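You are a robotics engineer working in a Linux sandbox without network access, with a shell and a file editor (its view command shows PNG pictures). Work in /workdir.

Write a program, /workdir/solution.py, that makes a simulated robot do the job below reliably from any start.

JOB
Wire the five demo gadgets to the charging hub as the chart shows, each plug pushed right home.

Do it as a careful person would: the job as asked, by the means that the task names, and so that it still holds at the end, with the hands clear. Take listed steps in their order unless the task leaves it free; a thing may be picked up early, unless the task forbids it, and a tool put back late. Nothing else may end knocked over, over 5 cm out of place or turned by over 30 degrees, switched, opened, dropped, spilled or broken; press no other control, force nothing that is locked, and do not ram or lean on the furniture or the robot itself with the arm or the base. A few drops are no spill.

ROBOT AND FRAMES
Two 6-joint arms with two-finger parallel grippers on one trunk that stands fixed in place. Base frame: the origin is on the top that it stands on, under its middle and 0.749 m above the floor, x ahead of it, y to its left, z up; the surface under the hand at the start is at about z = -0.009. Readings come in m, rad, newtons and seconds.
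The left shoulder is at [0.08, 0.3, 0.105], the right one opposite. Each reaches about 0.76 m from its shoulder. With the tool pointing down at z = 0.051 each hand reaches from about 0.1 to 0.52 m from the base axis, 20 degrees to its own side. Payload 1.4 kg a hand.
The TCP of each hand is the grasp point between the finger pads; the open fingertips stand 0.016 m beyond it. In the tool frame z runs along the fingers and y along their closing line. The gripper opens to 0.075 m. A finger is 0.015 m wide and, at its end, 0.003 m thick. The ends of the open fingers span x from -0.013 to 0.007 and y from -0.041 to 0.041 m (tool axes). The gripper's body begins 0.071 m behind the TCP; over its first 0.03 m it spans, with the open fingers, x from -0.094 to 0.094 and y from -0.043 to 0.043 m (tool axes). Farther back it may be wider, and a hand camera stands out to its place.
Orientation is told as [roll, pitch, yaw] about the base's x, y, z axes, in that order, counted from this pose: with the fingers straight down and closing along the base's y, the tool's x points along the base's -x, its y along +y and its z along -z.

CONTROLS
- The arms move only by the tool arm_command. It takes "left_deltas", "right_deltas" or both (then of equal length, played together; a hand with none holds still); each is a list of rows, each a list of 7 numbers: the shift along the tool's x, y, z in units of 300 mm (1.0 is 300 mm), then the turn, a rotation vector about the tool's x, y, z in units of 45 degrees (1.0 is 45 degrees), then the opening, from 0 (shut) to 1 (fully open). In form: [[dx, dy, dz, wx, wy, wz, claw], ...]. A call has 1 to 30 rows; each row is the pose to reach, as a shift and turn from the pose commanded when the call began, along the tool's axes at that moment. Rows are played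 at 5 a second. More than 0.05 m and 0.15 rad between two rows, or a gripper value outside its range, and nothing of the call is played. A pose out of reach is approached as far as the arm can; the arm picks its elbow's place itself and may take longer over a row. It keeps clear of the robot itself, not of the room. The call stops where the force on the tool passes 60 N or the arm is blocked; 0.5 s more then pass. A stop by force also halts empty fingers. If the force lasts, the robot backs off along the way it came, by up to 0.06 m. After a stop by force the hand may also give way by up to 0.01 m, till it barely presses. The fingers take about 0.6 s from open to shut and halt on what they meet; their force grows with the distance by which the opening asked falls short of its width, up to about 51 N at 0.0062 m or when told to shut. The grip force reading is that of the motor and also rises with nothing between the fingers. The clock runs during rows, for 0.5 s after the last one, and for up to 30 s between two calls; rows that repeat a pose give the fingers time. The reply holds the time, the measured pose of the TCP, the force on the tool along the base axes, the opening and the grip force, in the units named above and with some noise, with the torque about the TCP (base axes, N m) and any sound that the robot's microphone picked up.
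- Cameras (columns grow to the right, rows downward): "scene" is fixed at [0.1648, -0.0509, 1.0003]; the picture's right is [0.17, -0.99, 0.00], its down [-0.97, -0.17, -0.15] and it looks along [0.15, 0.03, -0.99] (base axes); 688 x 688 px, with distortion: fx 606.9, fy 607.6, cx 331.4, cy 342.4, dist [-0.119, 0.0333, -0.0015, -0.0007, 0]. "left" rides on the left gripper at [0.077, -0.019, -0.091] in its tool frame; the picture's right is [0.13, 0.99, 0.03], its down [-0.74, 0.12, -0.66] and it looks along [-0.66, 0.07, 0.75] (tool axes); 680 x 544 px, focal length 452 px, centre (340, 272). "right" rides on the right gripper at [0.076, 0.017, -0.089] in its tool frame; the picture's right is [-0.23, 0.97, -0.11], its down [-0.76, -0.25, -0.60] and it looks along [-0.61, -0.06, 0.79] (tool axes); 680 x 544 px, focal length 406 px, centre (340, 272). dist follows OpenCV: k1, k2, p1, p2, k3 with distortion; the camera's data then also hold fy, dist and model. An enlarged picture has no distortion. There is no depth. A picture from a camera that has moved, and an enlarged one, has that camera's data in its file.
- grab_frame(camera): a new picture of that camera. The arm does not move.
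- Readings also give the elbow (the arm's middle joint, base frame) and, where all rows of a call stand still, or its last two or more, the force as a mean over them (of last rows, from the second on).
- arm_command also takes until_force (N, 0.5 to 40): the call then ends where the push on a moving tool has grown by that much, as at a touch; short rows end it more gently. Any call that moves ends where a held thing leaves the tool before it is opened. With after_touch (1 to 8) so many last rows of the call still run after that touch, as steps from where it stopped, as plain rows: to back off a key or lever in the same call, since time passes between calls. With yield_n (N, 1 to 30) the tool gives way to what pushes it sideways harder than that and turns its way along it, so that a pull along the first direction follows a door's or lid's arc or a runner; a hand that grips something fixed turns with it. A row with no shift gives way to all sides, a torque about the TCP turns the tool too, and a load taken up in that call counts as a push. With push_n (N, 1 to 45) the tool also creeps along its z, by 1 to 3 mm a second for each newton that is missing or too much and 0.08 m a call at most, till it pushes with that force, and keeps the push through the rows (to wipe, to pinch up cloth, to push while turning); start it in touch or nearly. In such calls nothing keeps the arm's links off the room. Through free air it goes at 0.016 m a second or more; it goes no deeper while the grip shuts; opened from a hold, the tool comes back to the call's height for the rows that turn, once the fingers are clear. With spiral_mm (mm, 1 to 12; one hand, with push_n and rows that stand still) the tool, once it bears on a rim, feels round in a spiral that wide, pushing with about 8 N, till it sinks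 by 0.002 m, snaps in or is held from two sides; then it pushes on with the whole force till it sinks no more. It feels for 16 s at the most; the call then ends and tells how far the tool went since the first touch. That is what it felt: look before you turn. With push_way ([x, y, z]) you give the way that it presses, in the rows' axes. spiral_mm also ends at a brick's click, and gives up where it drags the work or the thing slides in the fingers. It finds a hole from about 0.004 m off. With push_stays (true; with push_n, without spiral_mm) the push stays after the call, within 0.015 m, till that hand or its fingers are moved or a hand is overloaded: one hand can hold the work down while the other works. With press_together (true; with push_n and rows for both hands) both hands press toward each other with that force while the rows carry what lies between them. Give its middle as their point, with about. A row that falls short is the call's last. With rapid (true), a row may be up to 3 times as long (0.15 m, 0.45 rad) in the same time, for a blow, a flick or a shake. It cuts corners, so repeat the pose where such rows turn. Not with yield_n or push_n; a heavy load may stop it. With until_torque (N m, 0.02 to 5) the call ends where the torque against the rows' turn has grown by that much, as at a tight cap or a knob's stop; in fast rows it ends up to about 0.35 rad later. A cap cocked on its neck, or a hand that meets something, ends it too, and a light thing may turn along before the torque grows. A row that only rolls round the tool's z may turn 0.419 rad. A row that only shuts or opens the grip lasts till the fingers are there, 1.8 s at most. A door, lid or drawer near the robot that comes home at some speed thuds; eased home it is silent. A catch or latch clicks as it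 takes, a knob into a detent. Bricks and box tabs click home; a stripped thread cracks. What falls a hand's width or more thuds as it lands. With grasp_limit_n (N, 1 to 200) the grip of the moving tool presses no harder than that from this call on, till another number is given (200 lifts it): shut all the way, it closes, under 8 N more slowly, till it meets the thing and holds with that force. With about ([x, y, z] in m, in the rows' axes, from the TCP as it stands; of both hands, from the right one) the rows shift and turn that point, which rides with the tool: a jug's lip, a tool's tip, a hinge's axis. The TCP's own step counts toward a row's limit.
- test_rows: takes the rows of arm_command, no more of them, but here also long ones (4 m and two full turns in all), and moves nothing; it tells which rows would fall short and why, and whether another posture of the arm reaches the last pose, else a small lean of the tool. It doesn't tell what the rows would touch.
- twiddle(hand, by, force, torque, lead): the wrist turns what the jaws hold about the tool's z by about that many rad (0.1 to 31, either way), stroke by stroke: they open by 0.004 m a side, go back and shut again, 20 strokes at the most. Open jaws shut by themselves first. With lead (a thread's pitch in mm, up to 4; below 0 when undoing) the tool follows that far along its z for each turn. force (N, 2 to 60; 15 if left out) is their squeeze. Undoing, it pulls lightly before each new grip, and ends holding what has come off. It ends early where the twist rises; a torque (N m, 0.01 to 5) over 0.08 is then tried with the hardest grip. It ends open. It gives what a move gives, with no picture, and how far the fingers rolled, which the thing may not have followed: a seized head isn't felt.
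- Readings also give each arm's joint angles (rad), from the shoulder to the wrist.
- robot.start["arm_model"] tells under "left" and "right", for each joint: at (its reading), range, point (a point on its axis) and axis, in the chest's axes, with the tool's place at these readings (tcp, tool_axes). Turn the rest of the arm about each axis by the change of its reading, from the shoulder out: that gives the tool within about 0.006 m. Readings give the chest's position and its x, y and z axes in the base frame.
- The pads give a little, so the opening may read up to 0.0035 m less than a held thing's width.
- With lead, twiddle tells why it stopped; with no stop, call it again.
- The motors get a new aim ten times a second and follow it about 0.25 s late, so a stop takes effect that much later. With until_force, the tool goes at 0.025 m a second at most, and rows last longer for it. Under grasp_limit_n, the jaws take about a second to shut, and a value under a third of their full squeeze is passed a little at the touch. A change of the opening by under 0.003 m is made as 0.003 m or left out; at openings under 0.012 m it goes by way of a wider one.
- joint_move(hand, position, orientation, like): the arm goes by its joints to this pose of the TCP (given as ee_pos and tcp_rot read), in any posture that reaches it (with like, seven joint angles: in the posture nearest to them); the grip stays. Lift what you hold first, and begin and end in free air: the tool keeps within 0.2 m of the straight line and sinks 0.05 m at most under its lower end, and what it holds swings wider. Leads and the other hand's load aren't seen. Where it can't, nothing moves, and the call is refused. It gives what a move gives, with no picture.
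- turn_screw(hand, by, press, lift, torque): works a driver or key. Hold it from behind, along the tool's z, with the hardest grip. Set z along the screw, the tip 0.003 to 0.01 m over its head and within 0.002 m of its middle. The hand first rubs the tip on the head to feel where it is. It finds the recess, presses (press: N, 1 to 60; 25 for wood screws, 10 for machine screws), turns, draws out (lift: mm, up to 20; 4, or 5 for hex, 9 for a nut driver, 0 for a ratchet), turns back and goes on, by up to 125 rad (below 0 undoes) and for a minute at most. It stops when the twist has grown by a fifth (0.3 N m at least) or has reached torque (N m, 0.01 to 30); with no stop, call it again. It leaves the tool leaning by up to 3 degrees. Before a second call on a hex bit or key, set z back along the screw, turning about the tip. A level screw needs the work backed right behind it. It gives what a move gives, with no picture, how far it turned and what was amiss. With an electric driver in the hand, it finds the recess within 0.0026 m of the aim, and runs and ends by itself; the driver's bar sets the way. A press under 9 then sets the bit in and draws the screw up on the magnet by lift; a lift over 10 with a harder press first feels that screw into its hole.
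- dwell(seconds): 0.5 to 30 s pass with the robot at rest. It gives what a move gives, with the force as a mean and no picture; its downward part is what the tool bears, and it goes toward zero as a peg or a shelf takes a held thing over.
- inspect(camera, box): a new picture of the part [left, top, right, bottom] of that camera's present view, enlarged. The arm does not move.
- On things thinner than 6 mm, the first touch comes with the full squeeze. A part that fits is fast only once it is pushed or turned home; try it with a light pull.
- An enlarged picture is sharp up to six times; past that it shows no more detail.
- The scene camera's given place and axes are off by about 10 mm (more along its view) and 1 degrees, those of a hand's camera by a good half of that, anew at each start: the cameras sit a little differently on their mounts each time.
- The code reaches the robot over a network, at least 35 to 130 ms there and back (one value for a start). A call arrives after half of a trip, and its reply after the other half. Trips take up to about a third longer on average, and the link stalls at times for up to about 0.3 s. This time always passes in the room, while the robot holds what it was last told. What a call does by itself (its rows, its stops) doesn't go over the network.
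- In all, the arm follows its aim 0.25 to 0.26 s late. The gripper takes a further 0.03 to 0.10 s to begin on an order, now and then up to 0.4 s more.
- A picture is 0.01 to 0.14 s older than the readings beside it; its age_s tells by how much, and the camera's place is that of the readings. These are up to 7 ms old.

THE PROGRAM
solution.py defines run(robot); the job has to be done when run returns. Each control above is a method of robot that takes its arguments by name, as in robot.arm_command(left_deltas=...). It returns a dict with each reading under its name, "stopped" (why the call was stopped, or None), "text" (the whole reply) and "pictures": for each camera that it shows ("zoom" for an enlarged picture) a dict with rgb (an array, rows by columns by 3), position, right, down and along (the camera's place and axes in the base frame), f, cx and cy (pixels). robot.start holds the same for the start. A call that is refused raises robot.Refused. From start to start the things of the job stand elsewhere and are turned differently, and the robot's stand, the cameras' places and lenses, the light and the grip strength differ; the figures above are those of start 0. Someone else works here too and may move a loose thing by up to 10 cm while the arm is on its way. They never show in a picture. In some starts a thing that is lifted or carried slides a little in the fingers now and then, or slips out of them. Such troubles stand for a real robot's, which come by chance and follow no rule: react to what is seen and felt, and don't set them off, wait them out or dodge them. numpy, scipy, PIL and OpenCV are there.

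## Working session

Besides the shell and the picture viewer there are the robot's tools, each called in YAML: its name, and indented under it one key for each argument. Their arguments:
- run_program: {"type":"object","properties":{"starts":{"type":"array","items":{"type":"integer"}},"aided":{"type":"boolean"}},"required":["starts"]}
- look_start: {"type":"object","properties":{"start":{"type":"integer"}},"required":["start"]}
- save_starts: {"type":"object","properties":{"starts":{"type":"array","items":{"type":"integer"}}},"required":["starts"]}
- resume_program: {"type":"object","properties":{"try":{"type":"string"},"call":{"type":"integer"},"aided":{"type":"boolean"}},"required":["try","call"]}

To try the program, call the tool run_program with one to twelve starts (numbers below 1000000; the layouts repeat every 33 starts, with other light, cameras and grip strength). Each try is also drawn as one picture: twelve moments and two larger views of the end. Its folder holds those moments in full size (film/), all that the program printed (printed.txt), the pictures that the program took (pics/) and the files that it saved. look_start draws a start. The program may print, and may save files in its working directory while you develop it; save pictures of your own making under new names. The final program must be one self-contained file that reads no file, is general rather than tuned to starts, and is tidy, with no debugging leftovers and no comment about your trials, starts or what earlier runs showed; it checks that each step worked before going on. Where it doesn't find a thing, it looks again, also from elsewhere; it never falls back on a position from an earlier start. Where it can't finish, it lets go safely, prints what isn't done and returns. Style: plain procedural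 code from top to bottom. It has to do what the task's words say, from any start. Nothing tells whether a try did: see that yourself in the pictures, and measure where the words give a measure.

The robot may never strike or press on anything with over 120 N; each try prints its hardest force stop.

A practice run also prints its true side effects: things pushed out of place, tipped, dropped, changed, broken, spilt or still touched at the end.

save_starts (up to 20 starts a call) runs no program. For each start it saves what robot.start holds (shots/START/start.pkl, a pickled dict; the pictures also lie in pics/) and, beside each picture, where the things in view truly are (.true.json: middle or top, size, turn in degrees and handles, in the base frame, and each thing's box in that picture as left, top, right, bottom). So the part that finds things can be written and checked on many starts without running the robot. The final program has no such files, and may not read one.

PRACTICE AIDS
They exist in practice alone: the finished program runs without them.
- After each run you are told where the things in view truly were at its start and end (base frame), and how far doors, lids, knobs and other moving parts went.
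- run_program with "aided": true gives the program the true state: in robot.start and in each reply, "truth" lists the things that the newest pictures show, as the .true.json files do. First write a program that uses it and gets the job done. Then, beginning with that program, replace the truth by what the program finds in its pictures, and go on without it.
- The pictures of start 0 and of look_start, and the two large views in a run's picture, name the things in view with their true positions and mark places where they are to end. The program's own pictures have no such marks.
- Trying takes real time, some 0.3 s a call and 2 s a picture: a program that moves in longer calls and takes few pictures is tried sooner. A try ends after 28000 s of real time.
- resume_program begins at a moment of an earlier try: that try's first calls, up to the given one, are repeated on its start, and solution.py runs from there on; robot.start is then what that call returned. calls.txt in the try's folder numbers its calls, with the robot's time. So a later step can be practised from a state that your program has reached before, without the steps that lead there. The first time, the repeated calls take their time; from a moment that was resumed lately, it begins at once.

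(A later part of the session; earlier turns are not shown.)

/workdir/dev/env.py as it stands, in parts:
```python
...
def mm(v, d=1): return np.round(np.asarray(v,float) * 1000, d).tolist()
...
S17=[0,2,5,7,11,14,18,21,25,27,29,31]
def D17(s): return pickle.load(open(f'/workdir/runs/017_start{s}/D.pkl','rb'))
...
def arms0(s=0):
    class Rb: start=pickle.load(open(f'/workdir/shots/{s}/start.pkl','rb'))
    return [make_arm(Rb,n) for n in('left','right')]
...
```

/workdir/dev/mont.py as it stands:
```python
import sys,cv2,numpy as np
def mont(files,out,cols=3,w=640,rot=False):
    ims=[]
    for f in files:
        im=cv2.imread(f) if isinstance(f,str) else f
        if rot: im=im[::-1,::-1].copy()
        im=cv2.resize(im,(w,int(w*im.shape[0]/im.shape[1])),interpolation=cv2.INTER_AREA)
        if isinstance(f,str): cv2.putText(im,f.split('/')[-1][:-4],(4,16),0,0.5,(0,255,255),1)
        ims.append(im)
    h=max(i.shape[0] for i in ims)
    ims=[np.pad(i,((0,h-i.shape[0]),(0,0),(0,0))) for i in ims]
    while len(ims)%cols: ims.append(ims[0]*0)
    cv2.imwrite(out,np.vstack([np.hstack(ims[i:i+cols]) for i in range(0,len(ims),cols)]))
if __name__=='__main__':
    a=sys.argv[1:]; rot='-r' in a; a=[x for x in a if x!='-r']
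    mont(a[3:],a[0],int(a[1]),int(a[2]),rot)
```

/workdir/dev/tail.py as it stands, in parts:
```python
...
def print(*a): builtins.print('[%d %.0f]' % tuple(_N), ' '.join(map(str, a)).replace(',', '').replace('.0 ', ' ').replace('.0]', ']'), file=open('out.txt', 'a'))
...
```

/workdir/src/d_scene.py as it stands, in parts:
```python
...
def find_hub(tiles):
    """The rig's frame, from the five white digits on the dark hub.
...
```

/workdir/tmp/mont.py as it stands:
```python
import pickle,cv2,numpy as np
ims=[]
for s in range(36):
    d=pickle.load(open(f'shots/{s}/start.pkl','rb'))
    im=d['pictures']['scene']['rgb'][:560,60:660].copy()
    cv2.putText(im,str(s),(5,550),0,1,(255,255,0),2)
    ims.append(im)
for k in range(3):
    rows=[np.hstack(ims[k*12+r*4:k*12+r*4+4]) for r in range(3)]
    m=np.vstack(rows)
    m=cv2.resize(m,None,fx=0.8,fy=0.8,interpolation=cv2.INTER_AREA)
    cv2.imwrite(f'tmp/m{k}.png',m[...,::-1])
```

```bash
cd /workdir && cat src/g_chart.py src/i_survey.py dev/tail.py dev/env.py build.sh lg.sh; cat dev/mock.py
```

```text
# ---------------------------------------------------------------- chart and labels

def word_shape(ink):
    """The lettering in a picture of ink strengths, stretched to a fixed size; None if there is none."""
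    ink = cv2.normalize(cv2.GaussianBlur(ink, (0, 0), 0.8), None, 0, 255, cv2.NORM_MINMAX).astype(np.uint8)
    labels = cv2.connectedComponents(cv2.threshold(ink, 0, 1, cv2.THRESH_OTSU)[1])[1]
    rim = np.r_[0, labels[0], labels[-1], labels[:, 0], labels[:, -1]]
    rows, columns = np.nonzero(~np.isin(labels, rim) & (np.bincount(labels.ravel())[labels] > 30))
    if len(rows) < 100:
        return None
    word = ink[rows.min():rows.max() + 1, columns.min():columns.max() + 1].astype(np.float32)
    word = cv2.GaussianBlur(cv2.resize(word, (160, 20), interpolation=cv2.INTER_AREA), (0, 0), 1.5)
    return unit((word - word.mean()).ravel())


def read_chart(picture, rig):
    """The hue of each row's lead and the gadget's name beside it, from the top down; None if it isn't all seen."""
    hue, saturation = hue_and_saturation(cv2.GaussianBlur(picture["rgb"], (0, 0), 1))
    count, labels, stats, _ = cv2.connectedComponentsWithStats((saturation > 0.3).astype(np.uint8))
    eye, bars = (picture["position"] - rig["origin"]) @ rig["axes"], []
    for label in 1 + np.flatnonzero(stats[1:, cv2.CC_STAT_AREA] > 300):
        pixels = np.argwhere(labels == label)[:, ::-1]
        middle = pixels.mean(0)
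        _, spread, (way, _) = np.linalg.svd(pixels - middle, full_matrices=False)
        ends = middle + np.outer(np.percentile((pixels - middle) @ way, [0.3, 99.7]), way)
        sight = rays(picture, ends) @ rig["axes"]
        hits = eye + sight * (CHART[0] - eye[0]) / np.maximum(sight[:, :1], 0.01)
        if spread[0] > 12 * spread[1] and np.ptp(hits[:, 1]) > 0.12:
            shade = np.angle(np.exp(1j * DEG * hue[labels == label]).mean()) / DEG
            bars.append((-hits[:, 2].mean(), shade, ends[np.argsort(-hits[:, 1])]))
    if len(bars) < 5:
        return None
    _, hues, ends = zip(*sorted(bars, key=lambda bar: bar[0])[:5])
    drawn = np.array([[x, 80.0 * row] for row in range(5) for x in (0.0, 400.0)])
    warp = cv2.findHomography(drawn, np.vstack(ends))[0]
    if warp is None or np.abs(cv2.perspectiveTransform(drawn[None], warp) - np.vstack(ends)).max() > 5:
        return None
    names = []
    for row in range(5):
        place = np.dstack(np.meshgrid(np.arange(408.0, 790), np.arange(-42.0, 32) + 80 * row))
        paper = sample(picture["rgb"].mean(2, dtype=np.float32), cv2.perspectiveTransform(place, warp))
        ink = 1 - (paper + 1) / (cv2.morphologyEx(paper, cv2.MORPH_CLOSE, np.ones((21, 21))) + 1)
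        names.append(word_shape(ink) if paper[:, :330].min() > 0 else None)
        picture.setdefault("dbg", []).append(paper)  # DEV
    return None if any(name is None for name in names) else (hues, np.array(names))


def read_label(picture, rig, socket):
    """The name on the coloured label under a gadget's socket."""
    step = 0.25 * MM
    face = grid(socket + rig["axes"] @ LABEL, -UP, np.arange(-0.012, 0.012, step),
                -rig["axes"][:, 1], np.arange(-0.05, 0.05, step))
    _, saturation = hue_and_saturation(picture["rgb"])
    pixels = project(picture, face)
    count, labels, stats, _ = cv2.connectedComponentsWithStats((sample(saturation, pixels) > 0.35).astype(np.uint8))
    if count < 2 or stats[1:, cv2.CC_STAT_WIDTH].max() * step < 0.06:
        return None
    corners = cv2.convexHull(cv2.findNonZero((labels == 1 + stats[1:, cv2.CC_STAT_WIDTH].argmax()).astype(np.uint8)))
    inside = cv2.erode(cv2.fillConvexPoly(np.zeros(labels.shape, np.uint8), corners, 1), np.ones((7, 7))) > 0
    paleness = sample(picture["rgb"].min(2).astype(np.float32), pixels)
    picture["dbg"] = paleness * inside  # DEV
    return word_shape(np.where(inside, paleness, np.percentile(paleness[inside], 30))) if inside.any() else None
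# ---------------------------------------------------------------- taking stock

def calibrate_hand(world, arm):
    """Find where the fingertips really are in the hand camera's view."""
    pictures = []
    for x, y in ((0.19, 0.14), (0.19, 0.08), (0.22, 0.18), (0.16, 0.12)):
        travel(world, arm, (np.array([x, y * arm["side"], 0.11]), attitude(-90 * DEG * arm["side"], 5 * DEG)), 0.04)
        pictures.append(look(arm, place_of(arm, FINGER_HEEL), 1.8))
        dump("fingers", pictures[-1])  # DEV
        shift = fingertip_offset(pictures[-2:], arm["gap"]) if len(pictures) > 1 else None
        if shift is not None:
            arm["camera shift"] = shift
            return True
    return False


def take_lean(arm, rig):
    """Correct the hand's attitude by the rig's edges, and return the picture of them."""
    arm["lean"] = np.eye(3)
    picture = look(arm)
    arm["leans"].append(picture["R"].T @ lean_of_hand(picture, rig))
    arm["lean"] = turn(np.median(arm["leans"], 0))
    rotation = picture["R"] @ arm["lean"] @ picture["R"].T
    print("  lean", dg(picture["R"] @ arm["leans"][-1]), dg(turn_vector(rotation)))  # DEV
    return moved(picture, (picture["p"] - rotation @ picture["p"], rotation))


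def face_rig(world, arm, place, tilt):
    """Go to about this place in the rig's frame, looking into the sockets."""
    rig = world["rig"]
    for aside in np.arange(0, 0.2, 0.01) * arm["side"]:
        pose = chain((rig["origin"], rig["axes"]), (np.add(place, [0, aside, 0]), attitude(-aside / 0.25, tilt)))
        if joint_margin(arm, *pose) > 0.15:
            break
    travel(world, arm, pose, 0.04)


def inspect_gadget(arm, rig, expected):
    """Place and kind of the socket near the expected place, and the name under it; None if there is none."""
    picture = look(arm, expected - 0.012 * UP, 2.8)
    found = {kind: find_socket(picture, rig, kind, 1, expected, 0.016) for kind in ("small", "round")}
    kind = max(found, key=lambda kind: found[kind][1])
    socket = on_face(rig, picture["position"], found[kind][0], expected)
    name = read_label(picture, rig, socket)
    print("  gadget", kind, [round(float(found[k][1]), 2) for k in found], mm((found[kind][0] - expected) @ rig["axes"][:, 0]), mm((socket - expected) @ rig["axes"])[1:], name is not None)  # DEV
    dump("gadget", (picture, rig, expected))  # DEV
    return None if found[kind][1] < 0.65 or name is None else {"socket": socket, "kind": kind, "name": name}


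def survey(world, arm, attempt):
    """Find the hub as this arm reckons places, and the three gadgets on its side."""
    rig, side = world["rig"], int(arm["side"])
    face_rig(world, arm, [-0.085 + 0.01 * attempt, (0.04 + 0.02 * attempt) * side, 0.105], 33 * DEG)
    port, score = find_ports(take_lean(arm, rig), rig)
    print("ports", arm["name"], mm((port - UP * PORT_HEIGHT - rig["origin"]) @ rig["axes"]), round(score, 2))  # DEV
    if score < 0.5:
        return False
    face_rig(world, arm, [-0.07, (GADGET_SOCKET[1] - 0.015 * attempt) * side, 0.125], 48 * DEG)
    take_lean(arm, rig)
    for miscount in (0, 1, -1):
        origin = port + rig["axes"] @ [0, miscount * rig["pitch"], -PORT_HEIGHT]
        for k in (side, 2 * side, 0):
            gadget = inspect_gadget(arm, rig, origin + rig["axes"] @ (GADGET_SOCKET * [1, k, 1]))
            if gadget is None:
                break
            world["gadgets"][k] = dict(gadget, socket=(gadget["socket"] - origin) @ rig["axes"])
        else:
            arm["origin"] = origin
            return True
    return False


def find_chart(world):
    """Read the chart from above or, where that view cuts it off, with a hand's camera."""
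    rig, view = world["rig"], world["view"]
    middle = rig["origin"] + rig["axes"] @ CHART
    for zoom in (1.4, 1.05):
        chart = read_chart(enlarge(world["robot"], "scene", view, project(view, middle), zoom), rig)
        if world.get("nochart"): print("scene chart", chart is not None); chart = None  # DEV
        if chart:
            return chart
    for aside, tilt in ((0, 60), (-0.06, 55), (0.03, 65)):
        for arm in world["arms"]:
            p = np.array([0.25, 0.16 * arm["side"], 0.3])
            heading = np.arctan2(middle[1] + aside - p[1], middle[0] - p[0])
            travel(world, arm, (p, attitude(heading, tilt * DEG)), FULL_OPENING)
            chart = read_chart(look(arm), rig)
            print("chart by hand", arm["name"], chart is not None)  # DEV
            park(world, arm)
            if chart:
                return chart
    return None


def list_jobs(world, names):
    """One job for each plug: its lead, the kind of plug and its socket in the rig's frame."""
    gadgets = list(world["gadgets"].values())
    likeness = names @ np.array([gadget["name"] for gadget in gadgets]).T
    rows, chosen = optimize.linear_sum_assignment(-likeness)
    print("names", np.round(world["hues"]), [list(world["gadgets"])[k] for k in chosen], np.round(likeness[rows, chosen], 2), round(np.sort(likeness.ravel())[-6], 2))  # DEV
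    if np.sort(likeness[rows, chosen])[1] < 0.5:
        return []
    jobs = []
    for row, k in zip(rows, chosen):
        port = np.array([0, (2 - row) * world["rig"]["pitch"], PORT_HEIGHT])
        for end, kind, socket in (("hub", "large", port), ("gadget", gadgets[k]["kind"], gadgets[k]["socket"])):
            jobs.append({"name": f"the {end} end of lead {row + 1}", "lead": row, "kind": kind,
                         "socket": socket, "done": False, "turns": 0, "misses": []})
    return jobs


def take_stock(world):
    """Find the hub, the gadgets and what the chart asks for. Returns what could not be found, if anything."""
    for arm in world["arms"]:
        move(arm, np.array([0.25, arm["p"][1], 0.17]), attitude(0, 15 * DEG))
        park(world, arm)
    for pixel_size in (0.7 * MM, 0.5 * MM):
        tiles = take_tiles(world["robot"], "scene", world["view"], TABLE_MAP[60:480:10, 150:-150:10], pixel_size)
        rig = find_hub(tiles)
        if rig:
            break
    else:
        return "the hub"
    world["rig"] = rig
    print("rig", mm(rig["origin"]), dg(rig["heading"]), mm(rig["pitch"], 2))  # DEV
    world["scale"]["large"] = rig["pitch"] / PORT_PITCH
    for arm in world["arms"]:
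        if not calibrate_hand(world, arm):
            return f"the {arm['name']} hand's fingertips"
        if not any(survey(world, arm, attempt) for attempt in range(4)):
            return "the sockets"
        park(world, arm)
    chart = find_chart(world)
    if chart is None:
        return "the chart"
    print("chart hues", np.round(chart[0]))  # DEV
    world["hues"] = lead_hues(tiles, rig, chart[0])
    world["shift"] = np.mean([arm["origin"] for arm in world["arms"]], 0) - rig["origin"]
    rig["origin"] = rig["origin"] + world["shift"]
    world["table"] = rig["origin"][2]
    world["jobs"] = list_jobs(world, chart[1])
    return None if world["jobs"] else "the chart's gadgets"


import builtins, pickle, traceback
_N = [0, 0.0]
def print(*a): builtins.print('[%d %.0f]' % tuple(_N), ' '.join(map(str, a)).replace(',', '').replace('.0 ', ' ').replace('.0]', ']'), file=open('out.txt', 'a'))
def mm(v, d=1): return np.round(np.asarray(v) * 1000, d).tolist()
def dg(v, d=1): return np.round(np.degrees(v), d).tolist()
def dump(name, x): pickle.dump(x, open('%04d_%s.pkl' % (_N[0], name), 'wb'))
class _Spy:
    def __init__(s, r): s._r = r; s.start = r.start; s.truth = {}
    def __getstate__(s): return {}
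    def __getattr__(s, n):
        if n.startswith('_'): raise AttributeError(n)
        f = getattr(s._r, n)
        if n == 'Refused' or not callable(f): return f
        def g(**k):
            x = f(**k); _N[0] += 1; _N[1] = x.get('t', _N[1])
            for t in x.get('truth') or []: s.truth[t['name']] = t
            for l in x['text'].splitlines():
                if l.startswith('heard'): print(l)
            return x
        return g
_run = run
def run(robot):
    np.set_printoptions(precision=4, suppress=True, linewidth=200)
    try: _run(_Spy(robot))
    except SystemExit: print("LIMIT")
    except Exception: print(traceback.format_exc()); builtins.print(traceback.format_exc()[-200:])

COL=['yellow','red','green','blue','purple']
def tru(world, job):
    t = world['robot'].truth.get('%s %s plug' % (COL[job['lead']], job['kind']))
    return t and (mm(t['centre'], 0), round((t['yaw'] + 270) % 360 - 180), t['tilt'])
def spy(world, arm, job, tag):
    if not SPY or job['kind'] == 'large': return ''
    dump(tag, look(arm, place_of(arm, FINGER_HEEL) - 0.005 * UP, 2.2))
    return tru(world, job)
def report(world, job, plug, step, plugs):
    if _N[1] > LIMIT: raise SystemExit
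    print('JOB', COL[job['lead']], job['kind'], 'turn', job['turns'], plug and (mm(plug['centre'][:2], 0), dg(plug['heading'], 0), mm(plug['width']), round(float(plug['score']), 2)), 'truth', tru(world, job),
          step and (step['action'], step['arm']['name'], round(float(step['cost']), 2), dg(turn_vector(step['grip'][1] @ FINGERS_DOWN), 0), step.get('lay') and (mm(step['lay'][0][:2], 0), dg(np.arctan2(-step['lay'][1][0, 1], step['lay'][1][1, 1]), 0))))
SPY=1; LIMIT=380; GADGETS_FIRST=1
import glob,pickle,sys,json,time
for f in sorted(glob.glob('/workdir/src/*.py')): exec(compile(open(f).read(),f,'exec'))
sys.path.insert(0,'/workdir/dev')
from mont import mont
np.set_printoptions(precision=4,suppress=True,linewidth=200)
def mm(v, d=1): return np.round(np.asarray(v,float) * 1000, d).tolist()
def dg(v, d=1): return np.round(np.degrees(v), d).tolist()
def dump(*a): pass
S17=[0,2,5,7,11,14,18,21,25,27,29,31]
def D17(s): return pickle.load(open(f'/workdir/runs/017_start{s}/D.pkl','rb'))
def bgr(x): return np.ascontiguousarray(np.clip(x,0,255).astype(np.uint8)[...,::-1]) if x.ndim==3 else cv2.cvtColor(np.clip(x,0,255).astype(np.uint8),cv2.COLOR_GRAY2BGR)
def loadpic(run,n):
    f=glob.glob(f'/workdir/runs/{run}/pics/{n:03d}_*.png')[0]
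    d={k:(np.array(v) if isinstance(v,list) else v) for k,v in json.load(open(f[:-4]+'.json')).items()}
    d['rgb']=cv2.imread(f)[...,::-1].copy(); return d
def gridlines(im,rows,cols,st=20):
    im=bgr(im); tol=abs(rows[1]-rows[0])*600
    for v in range(-600,600,st):
        i=np.argmin(abs(rows*1000-v))
        if abs(rows[i]*1000-v)<tol: im[i,::4]=(0,255,255); cv2.putText(im,str(v),(0,int(i)-2),0,0.4,(0,0,255),1)
        j=np.argmin(abs(cols*1000-v))
        if abs(cols[j]*1000-v)<tol: im[::4,j]=(0,255,255); cv2.putText(im,str(v),(int(j)+1,10),0,0.35,(0,0,255),1)
    return im
def sub(f,a,b):
    f='/workdir/src/'+f if '/' not in f else f
    s=open(f).read(); assert s.count(a)==1,(f,a,s.count(a)); open(f,'w').write(s.replace(a,b,1))
def arms0(s=0):
    class Rb: start=pickle.load(open(f'/workdir/shots/{s}/start.pkl','rb'))
    return [make_arm(Rb,n) for n in('left','right')]
def P(run,pat): return sorted(glob.glob(f'/workdir/runs/{run}/*_{pat}.pkl'))
def ld(f): return pickle.load(open(f,'rb'))
def drawfit(pic,label=''):
    im=bgr(pic['rgb'])
    if isinstance(pic.get('dbg'),tuple) and len(pic['dbg'])==4:
        px,tg,cl,g=pic['dbg']
        for a,c,e in zip(px,cl,g): cv2.circle(im,tuple(np.round(a).astype(int).tolist()),3,(0,255,0) if c and abs(e)<0.25 else (0,255,255) if c else (0,0,255),-1)
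    elif isinstance(pic.get('dbg'),tuple):
        for a in project(pic,pic['dbg'][0]): cv2.circle(im,tuple(np.round(a).astype(int).tolist()),2,(0,0,255),-1)
    im=im[::-1,::-1].copy(); cv2.putText(im,label,(8,40),0,1.3,(0,255,255),3); return im
#!/bin/bash
# usage: build.sh [experiment]  -> dev build
python3 - "$@" <<'P'
import glob,sys
fs=sorted(glob.glob('/workdir/src/*.py'))+['/workdir/dev/'+x+'.py' for x in sys.argv[1:]]+['/workdir/dev/tail.py']
s='\n\n\n'.join(open(f).read().strip('\n') for f in fs)+'\n'
compile(s,'solution.py','exec'); open('/workdir/solution.py','w').write(s)
P
#!/bin/bash
# lg.sh RUN_startN [exclude-regex]
sed -n '/JOB/,$p' runs/$1/out.txt | grep -v -E "^\[[0-9 ]+\] +(${2:-XXXX})" | sed -E 's/^\[([0-9]+) [0-9]+\] +/\1 /; s/RESULT.* (True|False)/=> \1/' | cut -c1-${3:-220}
"""Smoke test of solution.py's control flow with a fake robot and faked perception results."""
import pickle,os,sys,random,numpy as np
os.makedirs('/tmp/mock',exist_ok=True); os.chdir('/tmp/mock'); os.system('rm -f /tmp/mock/*')
G={'__name__':'x'}; exec(compile(open('/workdir/solution.py').read(),'/workdir/solution.py','exec'),G)
G['dump']=lambda *a:None
random.seed(int(sys.argv[1]) if len(sys.argv)>1 else 0)
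D=pickle.load(open('/workdir/runs/017_start0/D.pkl','rb')); S=D['start']
Rot=G['Rotation']
class Robot:
    start=S
    class Refused(Exception): pass
    def __init__(s):
        s.A={n:G['make_arm'](s,n) for n in('left','right')}; s.t=0; s.w=0.0141
    def reply(s,text=''):
        r=dict(S,t=s.t,text=text,stopped=None)
        for n,a in s.A.items():
            r[n+'_ee_pos']=a['p'].tolist(); r[n+'_tcp_rot']=Rot.from_matrix(a['R']@G['FINGERS_DOWN']).as_euler('xyz').tolist(); r[n+'_gripper_width']=a['gap']
        return r
    def arm_command(s,**k):
        for n,a in s.A.items():
            rows=k.get(n+'_deltas')
            if rows is None: continue
            assert 1<=len(rows)<=30
            x=np.vstack([np.zeros(7),rows]); assert (x[:,6]>=0).all() and (x[:,6]<=1).all()
            assert np.linalg.norm(np.diff(x[:,:3],axis=0),axis=1).max()*0.3<0.05
            W=Rot.from_rotvec(x[:,3:6]*np.pi/4); assert (W[:-1].inv()*W[1:]).magnitude().max()<0.15
            a['p'],a['R']=a['p']+a['R']@x[-1,:3]*0.3,a['R']@W[-1].as_matrix(); a['gap']=x[-1,6]*0.075 or s.w; s.t+=0.5+0.2*len(rows)
        return s.reply('heard: snap' if random.random()<0.15 else 'heard: pop' if random.random()<0.005 else '')
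    def dwell(s,**k): return s.reply()
    def cam(s,c): return S['pictures']['scene'] if c=='scene' else G['moved'](s.A[c]['camera'],(s.A[c]['p'],s.A[c]['R']))
    def grab_frame(s,camera): return {'text':'','pictures':{camera:s.cam(camera)}}
    def inspect(s,camera,box): return {'text':'','pictures':{'zoom':D['chart'] if camera=='scene' else s.cam(camera)}}
R=Robot()
def fake(name,f,real=2):
    o=G[name]; n=[0]
    def g(*a,**k):
        n[0]+=1
        if n[0]<=real or random.random()<0.01: o(*a,**k)
        return f(*a,**k)
    G[name]=g
def cache(name,key):
    o=G[name]; c={}
    def g(*a):
        k=key(*a)
        if k not in c: c[k]=o(*a)
        return c[k]
    G[name]=g
ok=lambda p=0.93: random.random()<p
fake('take_tiles',lambda *a:D['tiles'])
cache('lead_layers',lambda t,*a:len(t)); cache('find_plugs',lambda o,*a:float(o.sum()))
fake('fingertip_offset',lambda *a:np.zeros(3)); fake('lean_of_hand',lambda *a:np.zeros(3))
fake('find_ports',lambda p,rig:(rig['origin']+[0,0,0.019],0.9),1)
fake('find_socket',lambda p,rig,kind,sc,e,*a:(e,0.9-0.1*random.random() if ok() else 0.3))
ref=pickle.load(open('/workdir/dev/ref.pkl','rb'))
fake('read_label',lambda p,rig,s:ref[[1,2,-1,0,-2].index(round((s-rig['origin'])@rig['axes'][:,1]/0.105))])
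def fp(p,m,size,start,*a,**k):
    return (*start,0.9 if ok(0.96) else 0.1)
fake('fit_plug',fp,5)
def ts(p,m,e,r,h): R.w={10:0.0096,11:0.0096,8:0.0116 if abs(h-0.00825)<1e-5 else 0.0141}[round(h*1000)]; return e if ok() else None
fake('thickest_spot',ts)
def tc(*a): R.w=0.003; return ok(0.7)
fake('take_cord',tc,9)
fake('wound_up',lambda arm,start,pose,*a:G['line'](start,(pose[0]-arm['lag'],pose[1]),0.02),30)
G['LIMIT']=1e9; G['GADGETS_FIRST']=0
G['run'](R)
os.system("grep -c . out.txt 2>/dev/null && grep -E 'RESULT|Not|OUT OF|TIGHT|LOOK' out.txt | cut -c1-60 | awk '{print $3,$NF}' | sort | uniq -c")
```

```bash
cd /workdir; ls runs; df -h . | tail -1
```

```text
002_start1
004_start0
005_start0
006_start0
007_start0
008_start0
009_start0
009_start1
009_start3
010_start0
011_start0
012_start0
013_start0
014_start0
015_start0
016_start0
017_start0
017_start11
017_start14
017_start18
017_start2
017_start21
017_start25
017_start27
017_start29
017_start31
017_start5
017_start7
018_start18
019_start18
020_start18
021_start0
021_start17
021_start2
021_start25
021_start27
021_start31
022_start17
022_start2
023_start17
023_start2
024_start17
024_start2
024_start31
025_start17
025_start31
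026_start31
027_start17
027_start2
027_start31
/dev/vda        252G  5.0G   77G   7% /
```

```bash
cd /workdir && ./lg.sh 027_start31 'lean|lower' 230 | head -80
```

```text
35 JOB green round turn 1 ([331 -84] -103 11.9 1.67) truth ([321 -77 -2] -103 90) ('plug in' 'left' 0 [0 -43 0] None)
37 spot [-2.2 -15.1 13.1] [-1 -3.7 1.6] 0.88 0.62
39 refit [-5.4 0.1 0.7] [-0.7 0.9 -0.2] 0.89
49 held heel [-18.3 -0.5 -5.6] [0.2 -43.5 -0.7] 0.44 gap 10.6
52 refit [1.9 -0.6 -0.5] [0.2 -0.4 0.2] 0.86
60 held heel [-5 -0.8 -7.7] [-0 -48.4 -0.2] 0.57 gap 10.6
62 held heel [-5.1 -1.6 -8.4] [-3.3 -43.3 0.1] 0.48 gap 10.6
63 socket [-1.2 -2.8 4.3] 0.91
68 sight [-4.1 0.4 2.4] [-0.4 0.7 2.1] [-0 0.6 2.6] [0.2 -0.2 1.4] [-0.1 1.2 -0.2]
69 held heel [-5 -0.8 -8.5] [-0.7 -43.6 -0.3] 0.48 gap 10.6
69 close [0 2.6 0.9] 0.8
71 poke [1.5 0.4 0.4] ([422 -43 60] -3 90)
74 heard: snap
76 push (14 10.5 2.1 1.3) (2 8 0.3 -0.3) (19 14.7 2.9 2.0) (2 10.4 -0.1 -0.1) ([431 -44 59] -3 89)
79 => True
83 JOB blue small turn 1 ([372 -221] -49 12.8 1.69) truth ([360 -214 -4] -49 90) ('plug in' 'right' 0 [0 -43 0] None)
85 spot [-0.7 -8.4 -4.6] [-1.1 -1.2 -0.4] 0.84 0.64
87 refit [-2.5 1.6 3.3] [-0.4 2.1 -0.2] 0.88
94 held heel [-11.6 0.9 -6.4] [-0.1 -43.8 -0.7] 0.45 gap 12.0
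97 refit [0.8 -0.8 -0.2] [0.5 -0.2 -0.4] 0.89
104 held heel [-6.6 0.9 -6.1] [0.3 -43.2 -0.2] 0.45 gap 12.0
106 held heel [-7.3 0.8 -6.2] [-0.4 -41.6 -1.8] 0.41 gap 12.0
107 socket [-3 -0.9 0.8] 1.0
110 sight [2.7 -0.9 6.1] [0 0.1 3] [-0 -0.6 -0.6]
111 held heel [-6.6 1 -6.1] [-0 -43.2 -1] 0.43 gap 12.0
111 close [-0 -4 2.2] 0.76
118 poke [0.7 0.4 1] [0.6 0.2 0.7] [0.4 0.1 0.9] [0.8 1.1 1.8] [1 1.2 1.6] [1.3 1.2 1.5] ([430 60 60] -2 84)
121 heard: snap
123 push (14 7 0.5 2.2) (2 3.7 1 1.6) (19 10.4 0.1 2.5) (2 6.3 0.9 1.5) ([436 60 60] -2 84)
126 => True
130 JOB purple small turn 1 ([225 -26] -80 12.3 1.67) truth ([214 -18 -4] -79 90) ('shift' 'left' 1.1 [0 -20 0] ([318 -92] -1.0))
132 spot [5.7 -16.4 -3.6] [-2 -4.4 2.5] 0.9 0.66
134 refit [-2.4 1.1 6.9] [-1.2 1.9 -0.4] 0.89
149 => False
153 JOB red small turn 1 ([245 -99] -36 12.9 1.68) truth ([233 -93 -4] -36 90) ('plug in' 'left' 0 [0 -43 0] None)
155 spot [-3.6 -9.1 2.1] [-3.4 -0.7 1.4] 0.89 0.6
157 refit [-2.7 0.4 4] [-0.1 0.8 -0.4] 0.88
166 held heel [-6.8 -0.9 -6.7] [-0.6 -43.6 0.6] 0.48 gap 12.0
168 held heel [-6.7 -1.3 -6.8] [-2.7 -43.6 1.5] 0.5 gap 12.0
169 socket [4.5 -1.6 1.4] 1.0
171 sight [-1.8 2.5 -0.6] [-0.2 0.9 0.8]
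172 held heel [-6.8 -0.6 -6.2] [-2.3 -27.5 2.1] 0.17 gap 12.0
181 => False
185 JOB purple small turn 2 ([327 -91] -4 13 1.66) truth ([314 -86 -4] -4 90) ('plug in' 'right' 0 [0 -43 0] None)
187 spot [-0.6 -4.7 -7.5] [0.6 1 -0.9] 0.9 0.69
189 refit [0.4 1.6 2.5] [-0.5 1.1 0.2] 0.88
199 held heel [-8.9 1.2 -6.1] [-0.1 -44.3 0.2] 0.44 gap 12.2
201 held heel [-8.4 1 -6.4] [-0.5 -43.2 -0.2] 0.47 gap 12.0
202 socket [-6.2 7.9 -4.3] 1.0
205 sight [0.9 0.7 2.8] [-0.1 -1.1 1.6] [-0 -0.1 -0.7]
206 held heel [-8.7 1.3 -6.1] [-0.4 -44.3 -0.6] 0.47 gap 12.0
206 close [0 -3 2.2] 0.76
208 poke [0.8 -0.2 -0.1] ([421 -148 58] -2 90)
211 heard: snap
213 push (14 4.1 0.6 1.3) (2 2.4 0.2 -0.2) (19 8.9 0.6 1.8) (2 6.6 0.5 -0.4) ([427 -148 58] -2 90)
216 => True
220 JOB yellow round turn 1 ([326 29] -100 12.8 1.34) truth ([316 37 -2] -101 90) ('plug in' 'left' 2.29 [0 -43 0] None)
222 no spot
224 => False
228 JOB red small turn 2 ([320 161] 33 14.2 1.57) truth ([303 164 1] 27 80) ('plug in' 'left' 0.95 [0 -43 0] None)
230 spot [-9.2 8.6 1.8] [13.5 9 0.3] 0.55 0.74
232 => False
236 JOB red small turn 3 ([127 282] 163 8.9 1.61) truth ([303 164 1] 27 80) ('tug' 'left' 2.66 [0 0 180] ([189 202] -161.0))
238 cord at 15.5 0.83018607
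245 cord gap 2.0
252 => False
256 JOB yellow round turn 2 ([326 28] -100 12.8 1.34) truth ([316 37 -2] -101 90) ('tug' 'left' 2.56 [0 -20 0] ([244 135] -1.0))
258 cord at -15 0.8153716
265 cord gap 1.1
272 => False
276 JOB yellow round turn 3 ([335 114] -9 13.6 1.7) truth ([319 120 -1] -9 87) ('plug in' 'left' 0 [0 -43 0] None)
278 spot [-10.5 -2.2 2.4] [-3.1 3.4 0.9] 0.9 0.56
280 refit [-1.3 1 2.5] [0.3 0.5 0.1] 0.9
287 held heel [-13.4 -2 -7.2] [-0.2 -39.5 0.8] 0.37 gap 10.6
290 refit [-5 -1.4 2.4] [-0 4.9 0.9] 0.83
298 held heel [-5.4 -0.4 -7.5] [0 -40.7 -0.5] 0.31 gap 10.6
300 held heel [-7.2 -1.4 -8] [-2.3 -42.8 1.3] 0.48 gap 10.6
301 socket [4.8 -1.1 -1.3] 0.91
305 sight [-6.3 0.6 -1.7] [0 0.9 1.8] [-0.2 -0.7 1.8] [0.1 -0.2 0.2]
306 held heel [-5.9 -0.6 -7.5] [0.2 -48.1 -0.2] 0.45 gap 10.6
```

View /workdir/start0/pics/000_scene.png

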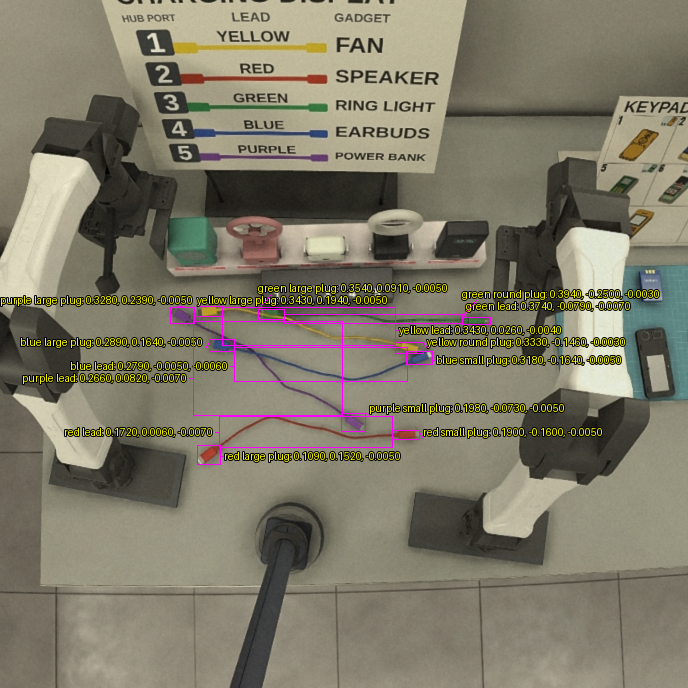

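```bash
cd /workdir && cat > /tmp/a.py <<'E'
exec(open('/workdir/dev/env.py').read())
for s in range(0,40,3):
    A=arms0(s)
    T={t['name']:t for t in (lambda j:j if isinstance(j,list) else j.get('things',j))(json.load(open(glob.glob(f'shots/{s}/pics/*scene*.true.json')[0])))}
    hub=[t for n,t in T.items() if 'hub' in n][0]
    print(s,[mm(a['camera']['position'],0) for a in A],hub.get('size'),[T[n].get('size') for n in ('red large plug','red small plug','green round plug') if n in T])
E
python3 /tmp/a.py
```

```text
Traceback (most recent call last):
  File "/tmp/a.py", line 5, in <module>
    hub=[t for n,t in T.items() if 'hub' in n][0]
        ~~~~~~~~~~~~~~~~~~~~~~~~~~~~~~~~~~~~~~^^^
IndexError: list index out of range
```

```bash
cd /workdir && cat > /tmp/a.py <<'E'
exec(open('/workdir/dev/env.py').read())
for s in S17:
    A=arms0(s)
    T={t['name']:t for t in (lambda j:j if isinstance(j,list) else j.get('things',j))(json.load(open(glob.glob(f'shots/{s}/pics/*scene*.true.json')[0])))}
    rig=find_hub(D17(s)['tiles'])
    print(s,[mm(a['camera']['position'],0) for a in A],round(rig['pitch']/0.043,3),[T[n].get('size') for n in ('red large plug','red small plug','green round plug') if n in T])
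E
python3 /tmp/a.py
```

```text
0 [[76.0, -21.0, -93.0], [75.0, 16.0, -90.0]] 0.953 [[0.015, 0.008, 0.043], [0.013, 0.008, 0.044], [0.011, 0.011, 0.048]]
2 [[74.0, -13.0, -89.0], [75.0, 17.0, -89.0]] 0.937 [[0.015, 0.008, 0.043], [0.013, 0.008, 0.044], [0.011, 0.011, 0.045]]
5 [[82.0, -12.0, -90.0], [78.0, 9.0, -93.0]] 0.956 [[0.015, 0.008, 0.043], [0.013, 0.008, 0.044], [0.012, 0.012, 0.049]]
7 [[80.0, -19.0, -90.0], [78.0, 11.0, -90.0]] 0.979 [[0.016, 0.008, 0.044], [0.013, 0.008, 0.044], [0.012, 0.012, 0.05]]
11 [[77.0, -11.0, -91.0], [84.0, 14.0, -94.0]] 1.004 [[0.016, 0.008, 0.045], [0.013, 0.008, 0.044], [0.011, 0.011, 0.046]]
14 [[81.0, -15.0, -93.0], [79.0, 11.0, -94.0]] 0.943 [[0.015, 0.008, 0.043], [0.013, 0.008, 0.044], [0.012, 0.012, 0.05]]
18 [[81.0, -13.0, -89.0], [84.0, 12.0, -93.0]] 1.033 [[0.016, 0.008, 0.046], [0.013, 0.008, 0.044], [0.011, 0.011, 0.045]]
21 [[77.0, -19.0, -92.0], [83.0, 19.0, -94.0]] 1.008 [[0.016, 0.008, 0.045], [0.013, 0.008, 0.044], [0.012, 0.012, 0.05]]
25 [[71.0, -20.0, -90.0], [78.0, 10.0, -92.0]] 0.939 [[0.015, 0.008, 0.042], [0.013, 0.008, 0.044], [0.012, 0.012, 0.05]]
27 [[83.0, -18.0, -93.0], [74.0, 20.0, -89.0]] 0.956 [[0.015, 0.008, 0.043], [0.013, 0.008, 0.044], [0.011, 0.011, 0.045]]
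29 [[79.0, -24.0, -93.0], [78.0, 19.0, -91.0]] 1.008 [[0.016, 0.008, 0.045], [0.013, 0.008, 0.044], [0.012, 0.012, 0.049]]
31 [[83.0, -15.0, -92.0], [80.0, 21.0, -91.0]] 0.991 [[0.016, 0.008, 0.044], [0.013, 0.008, 0.044], [0.012, 0.012, 0.049]]
```

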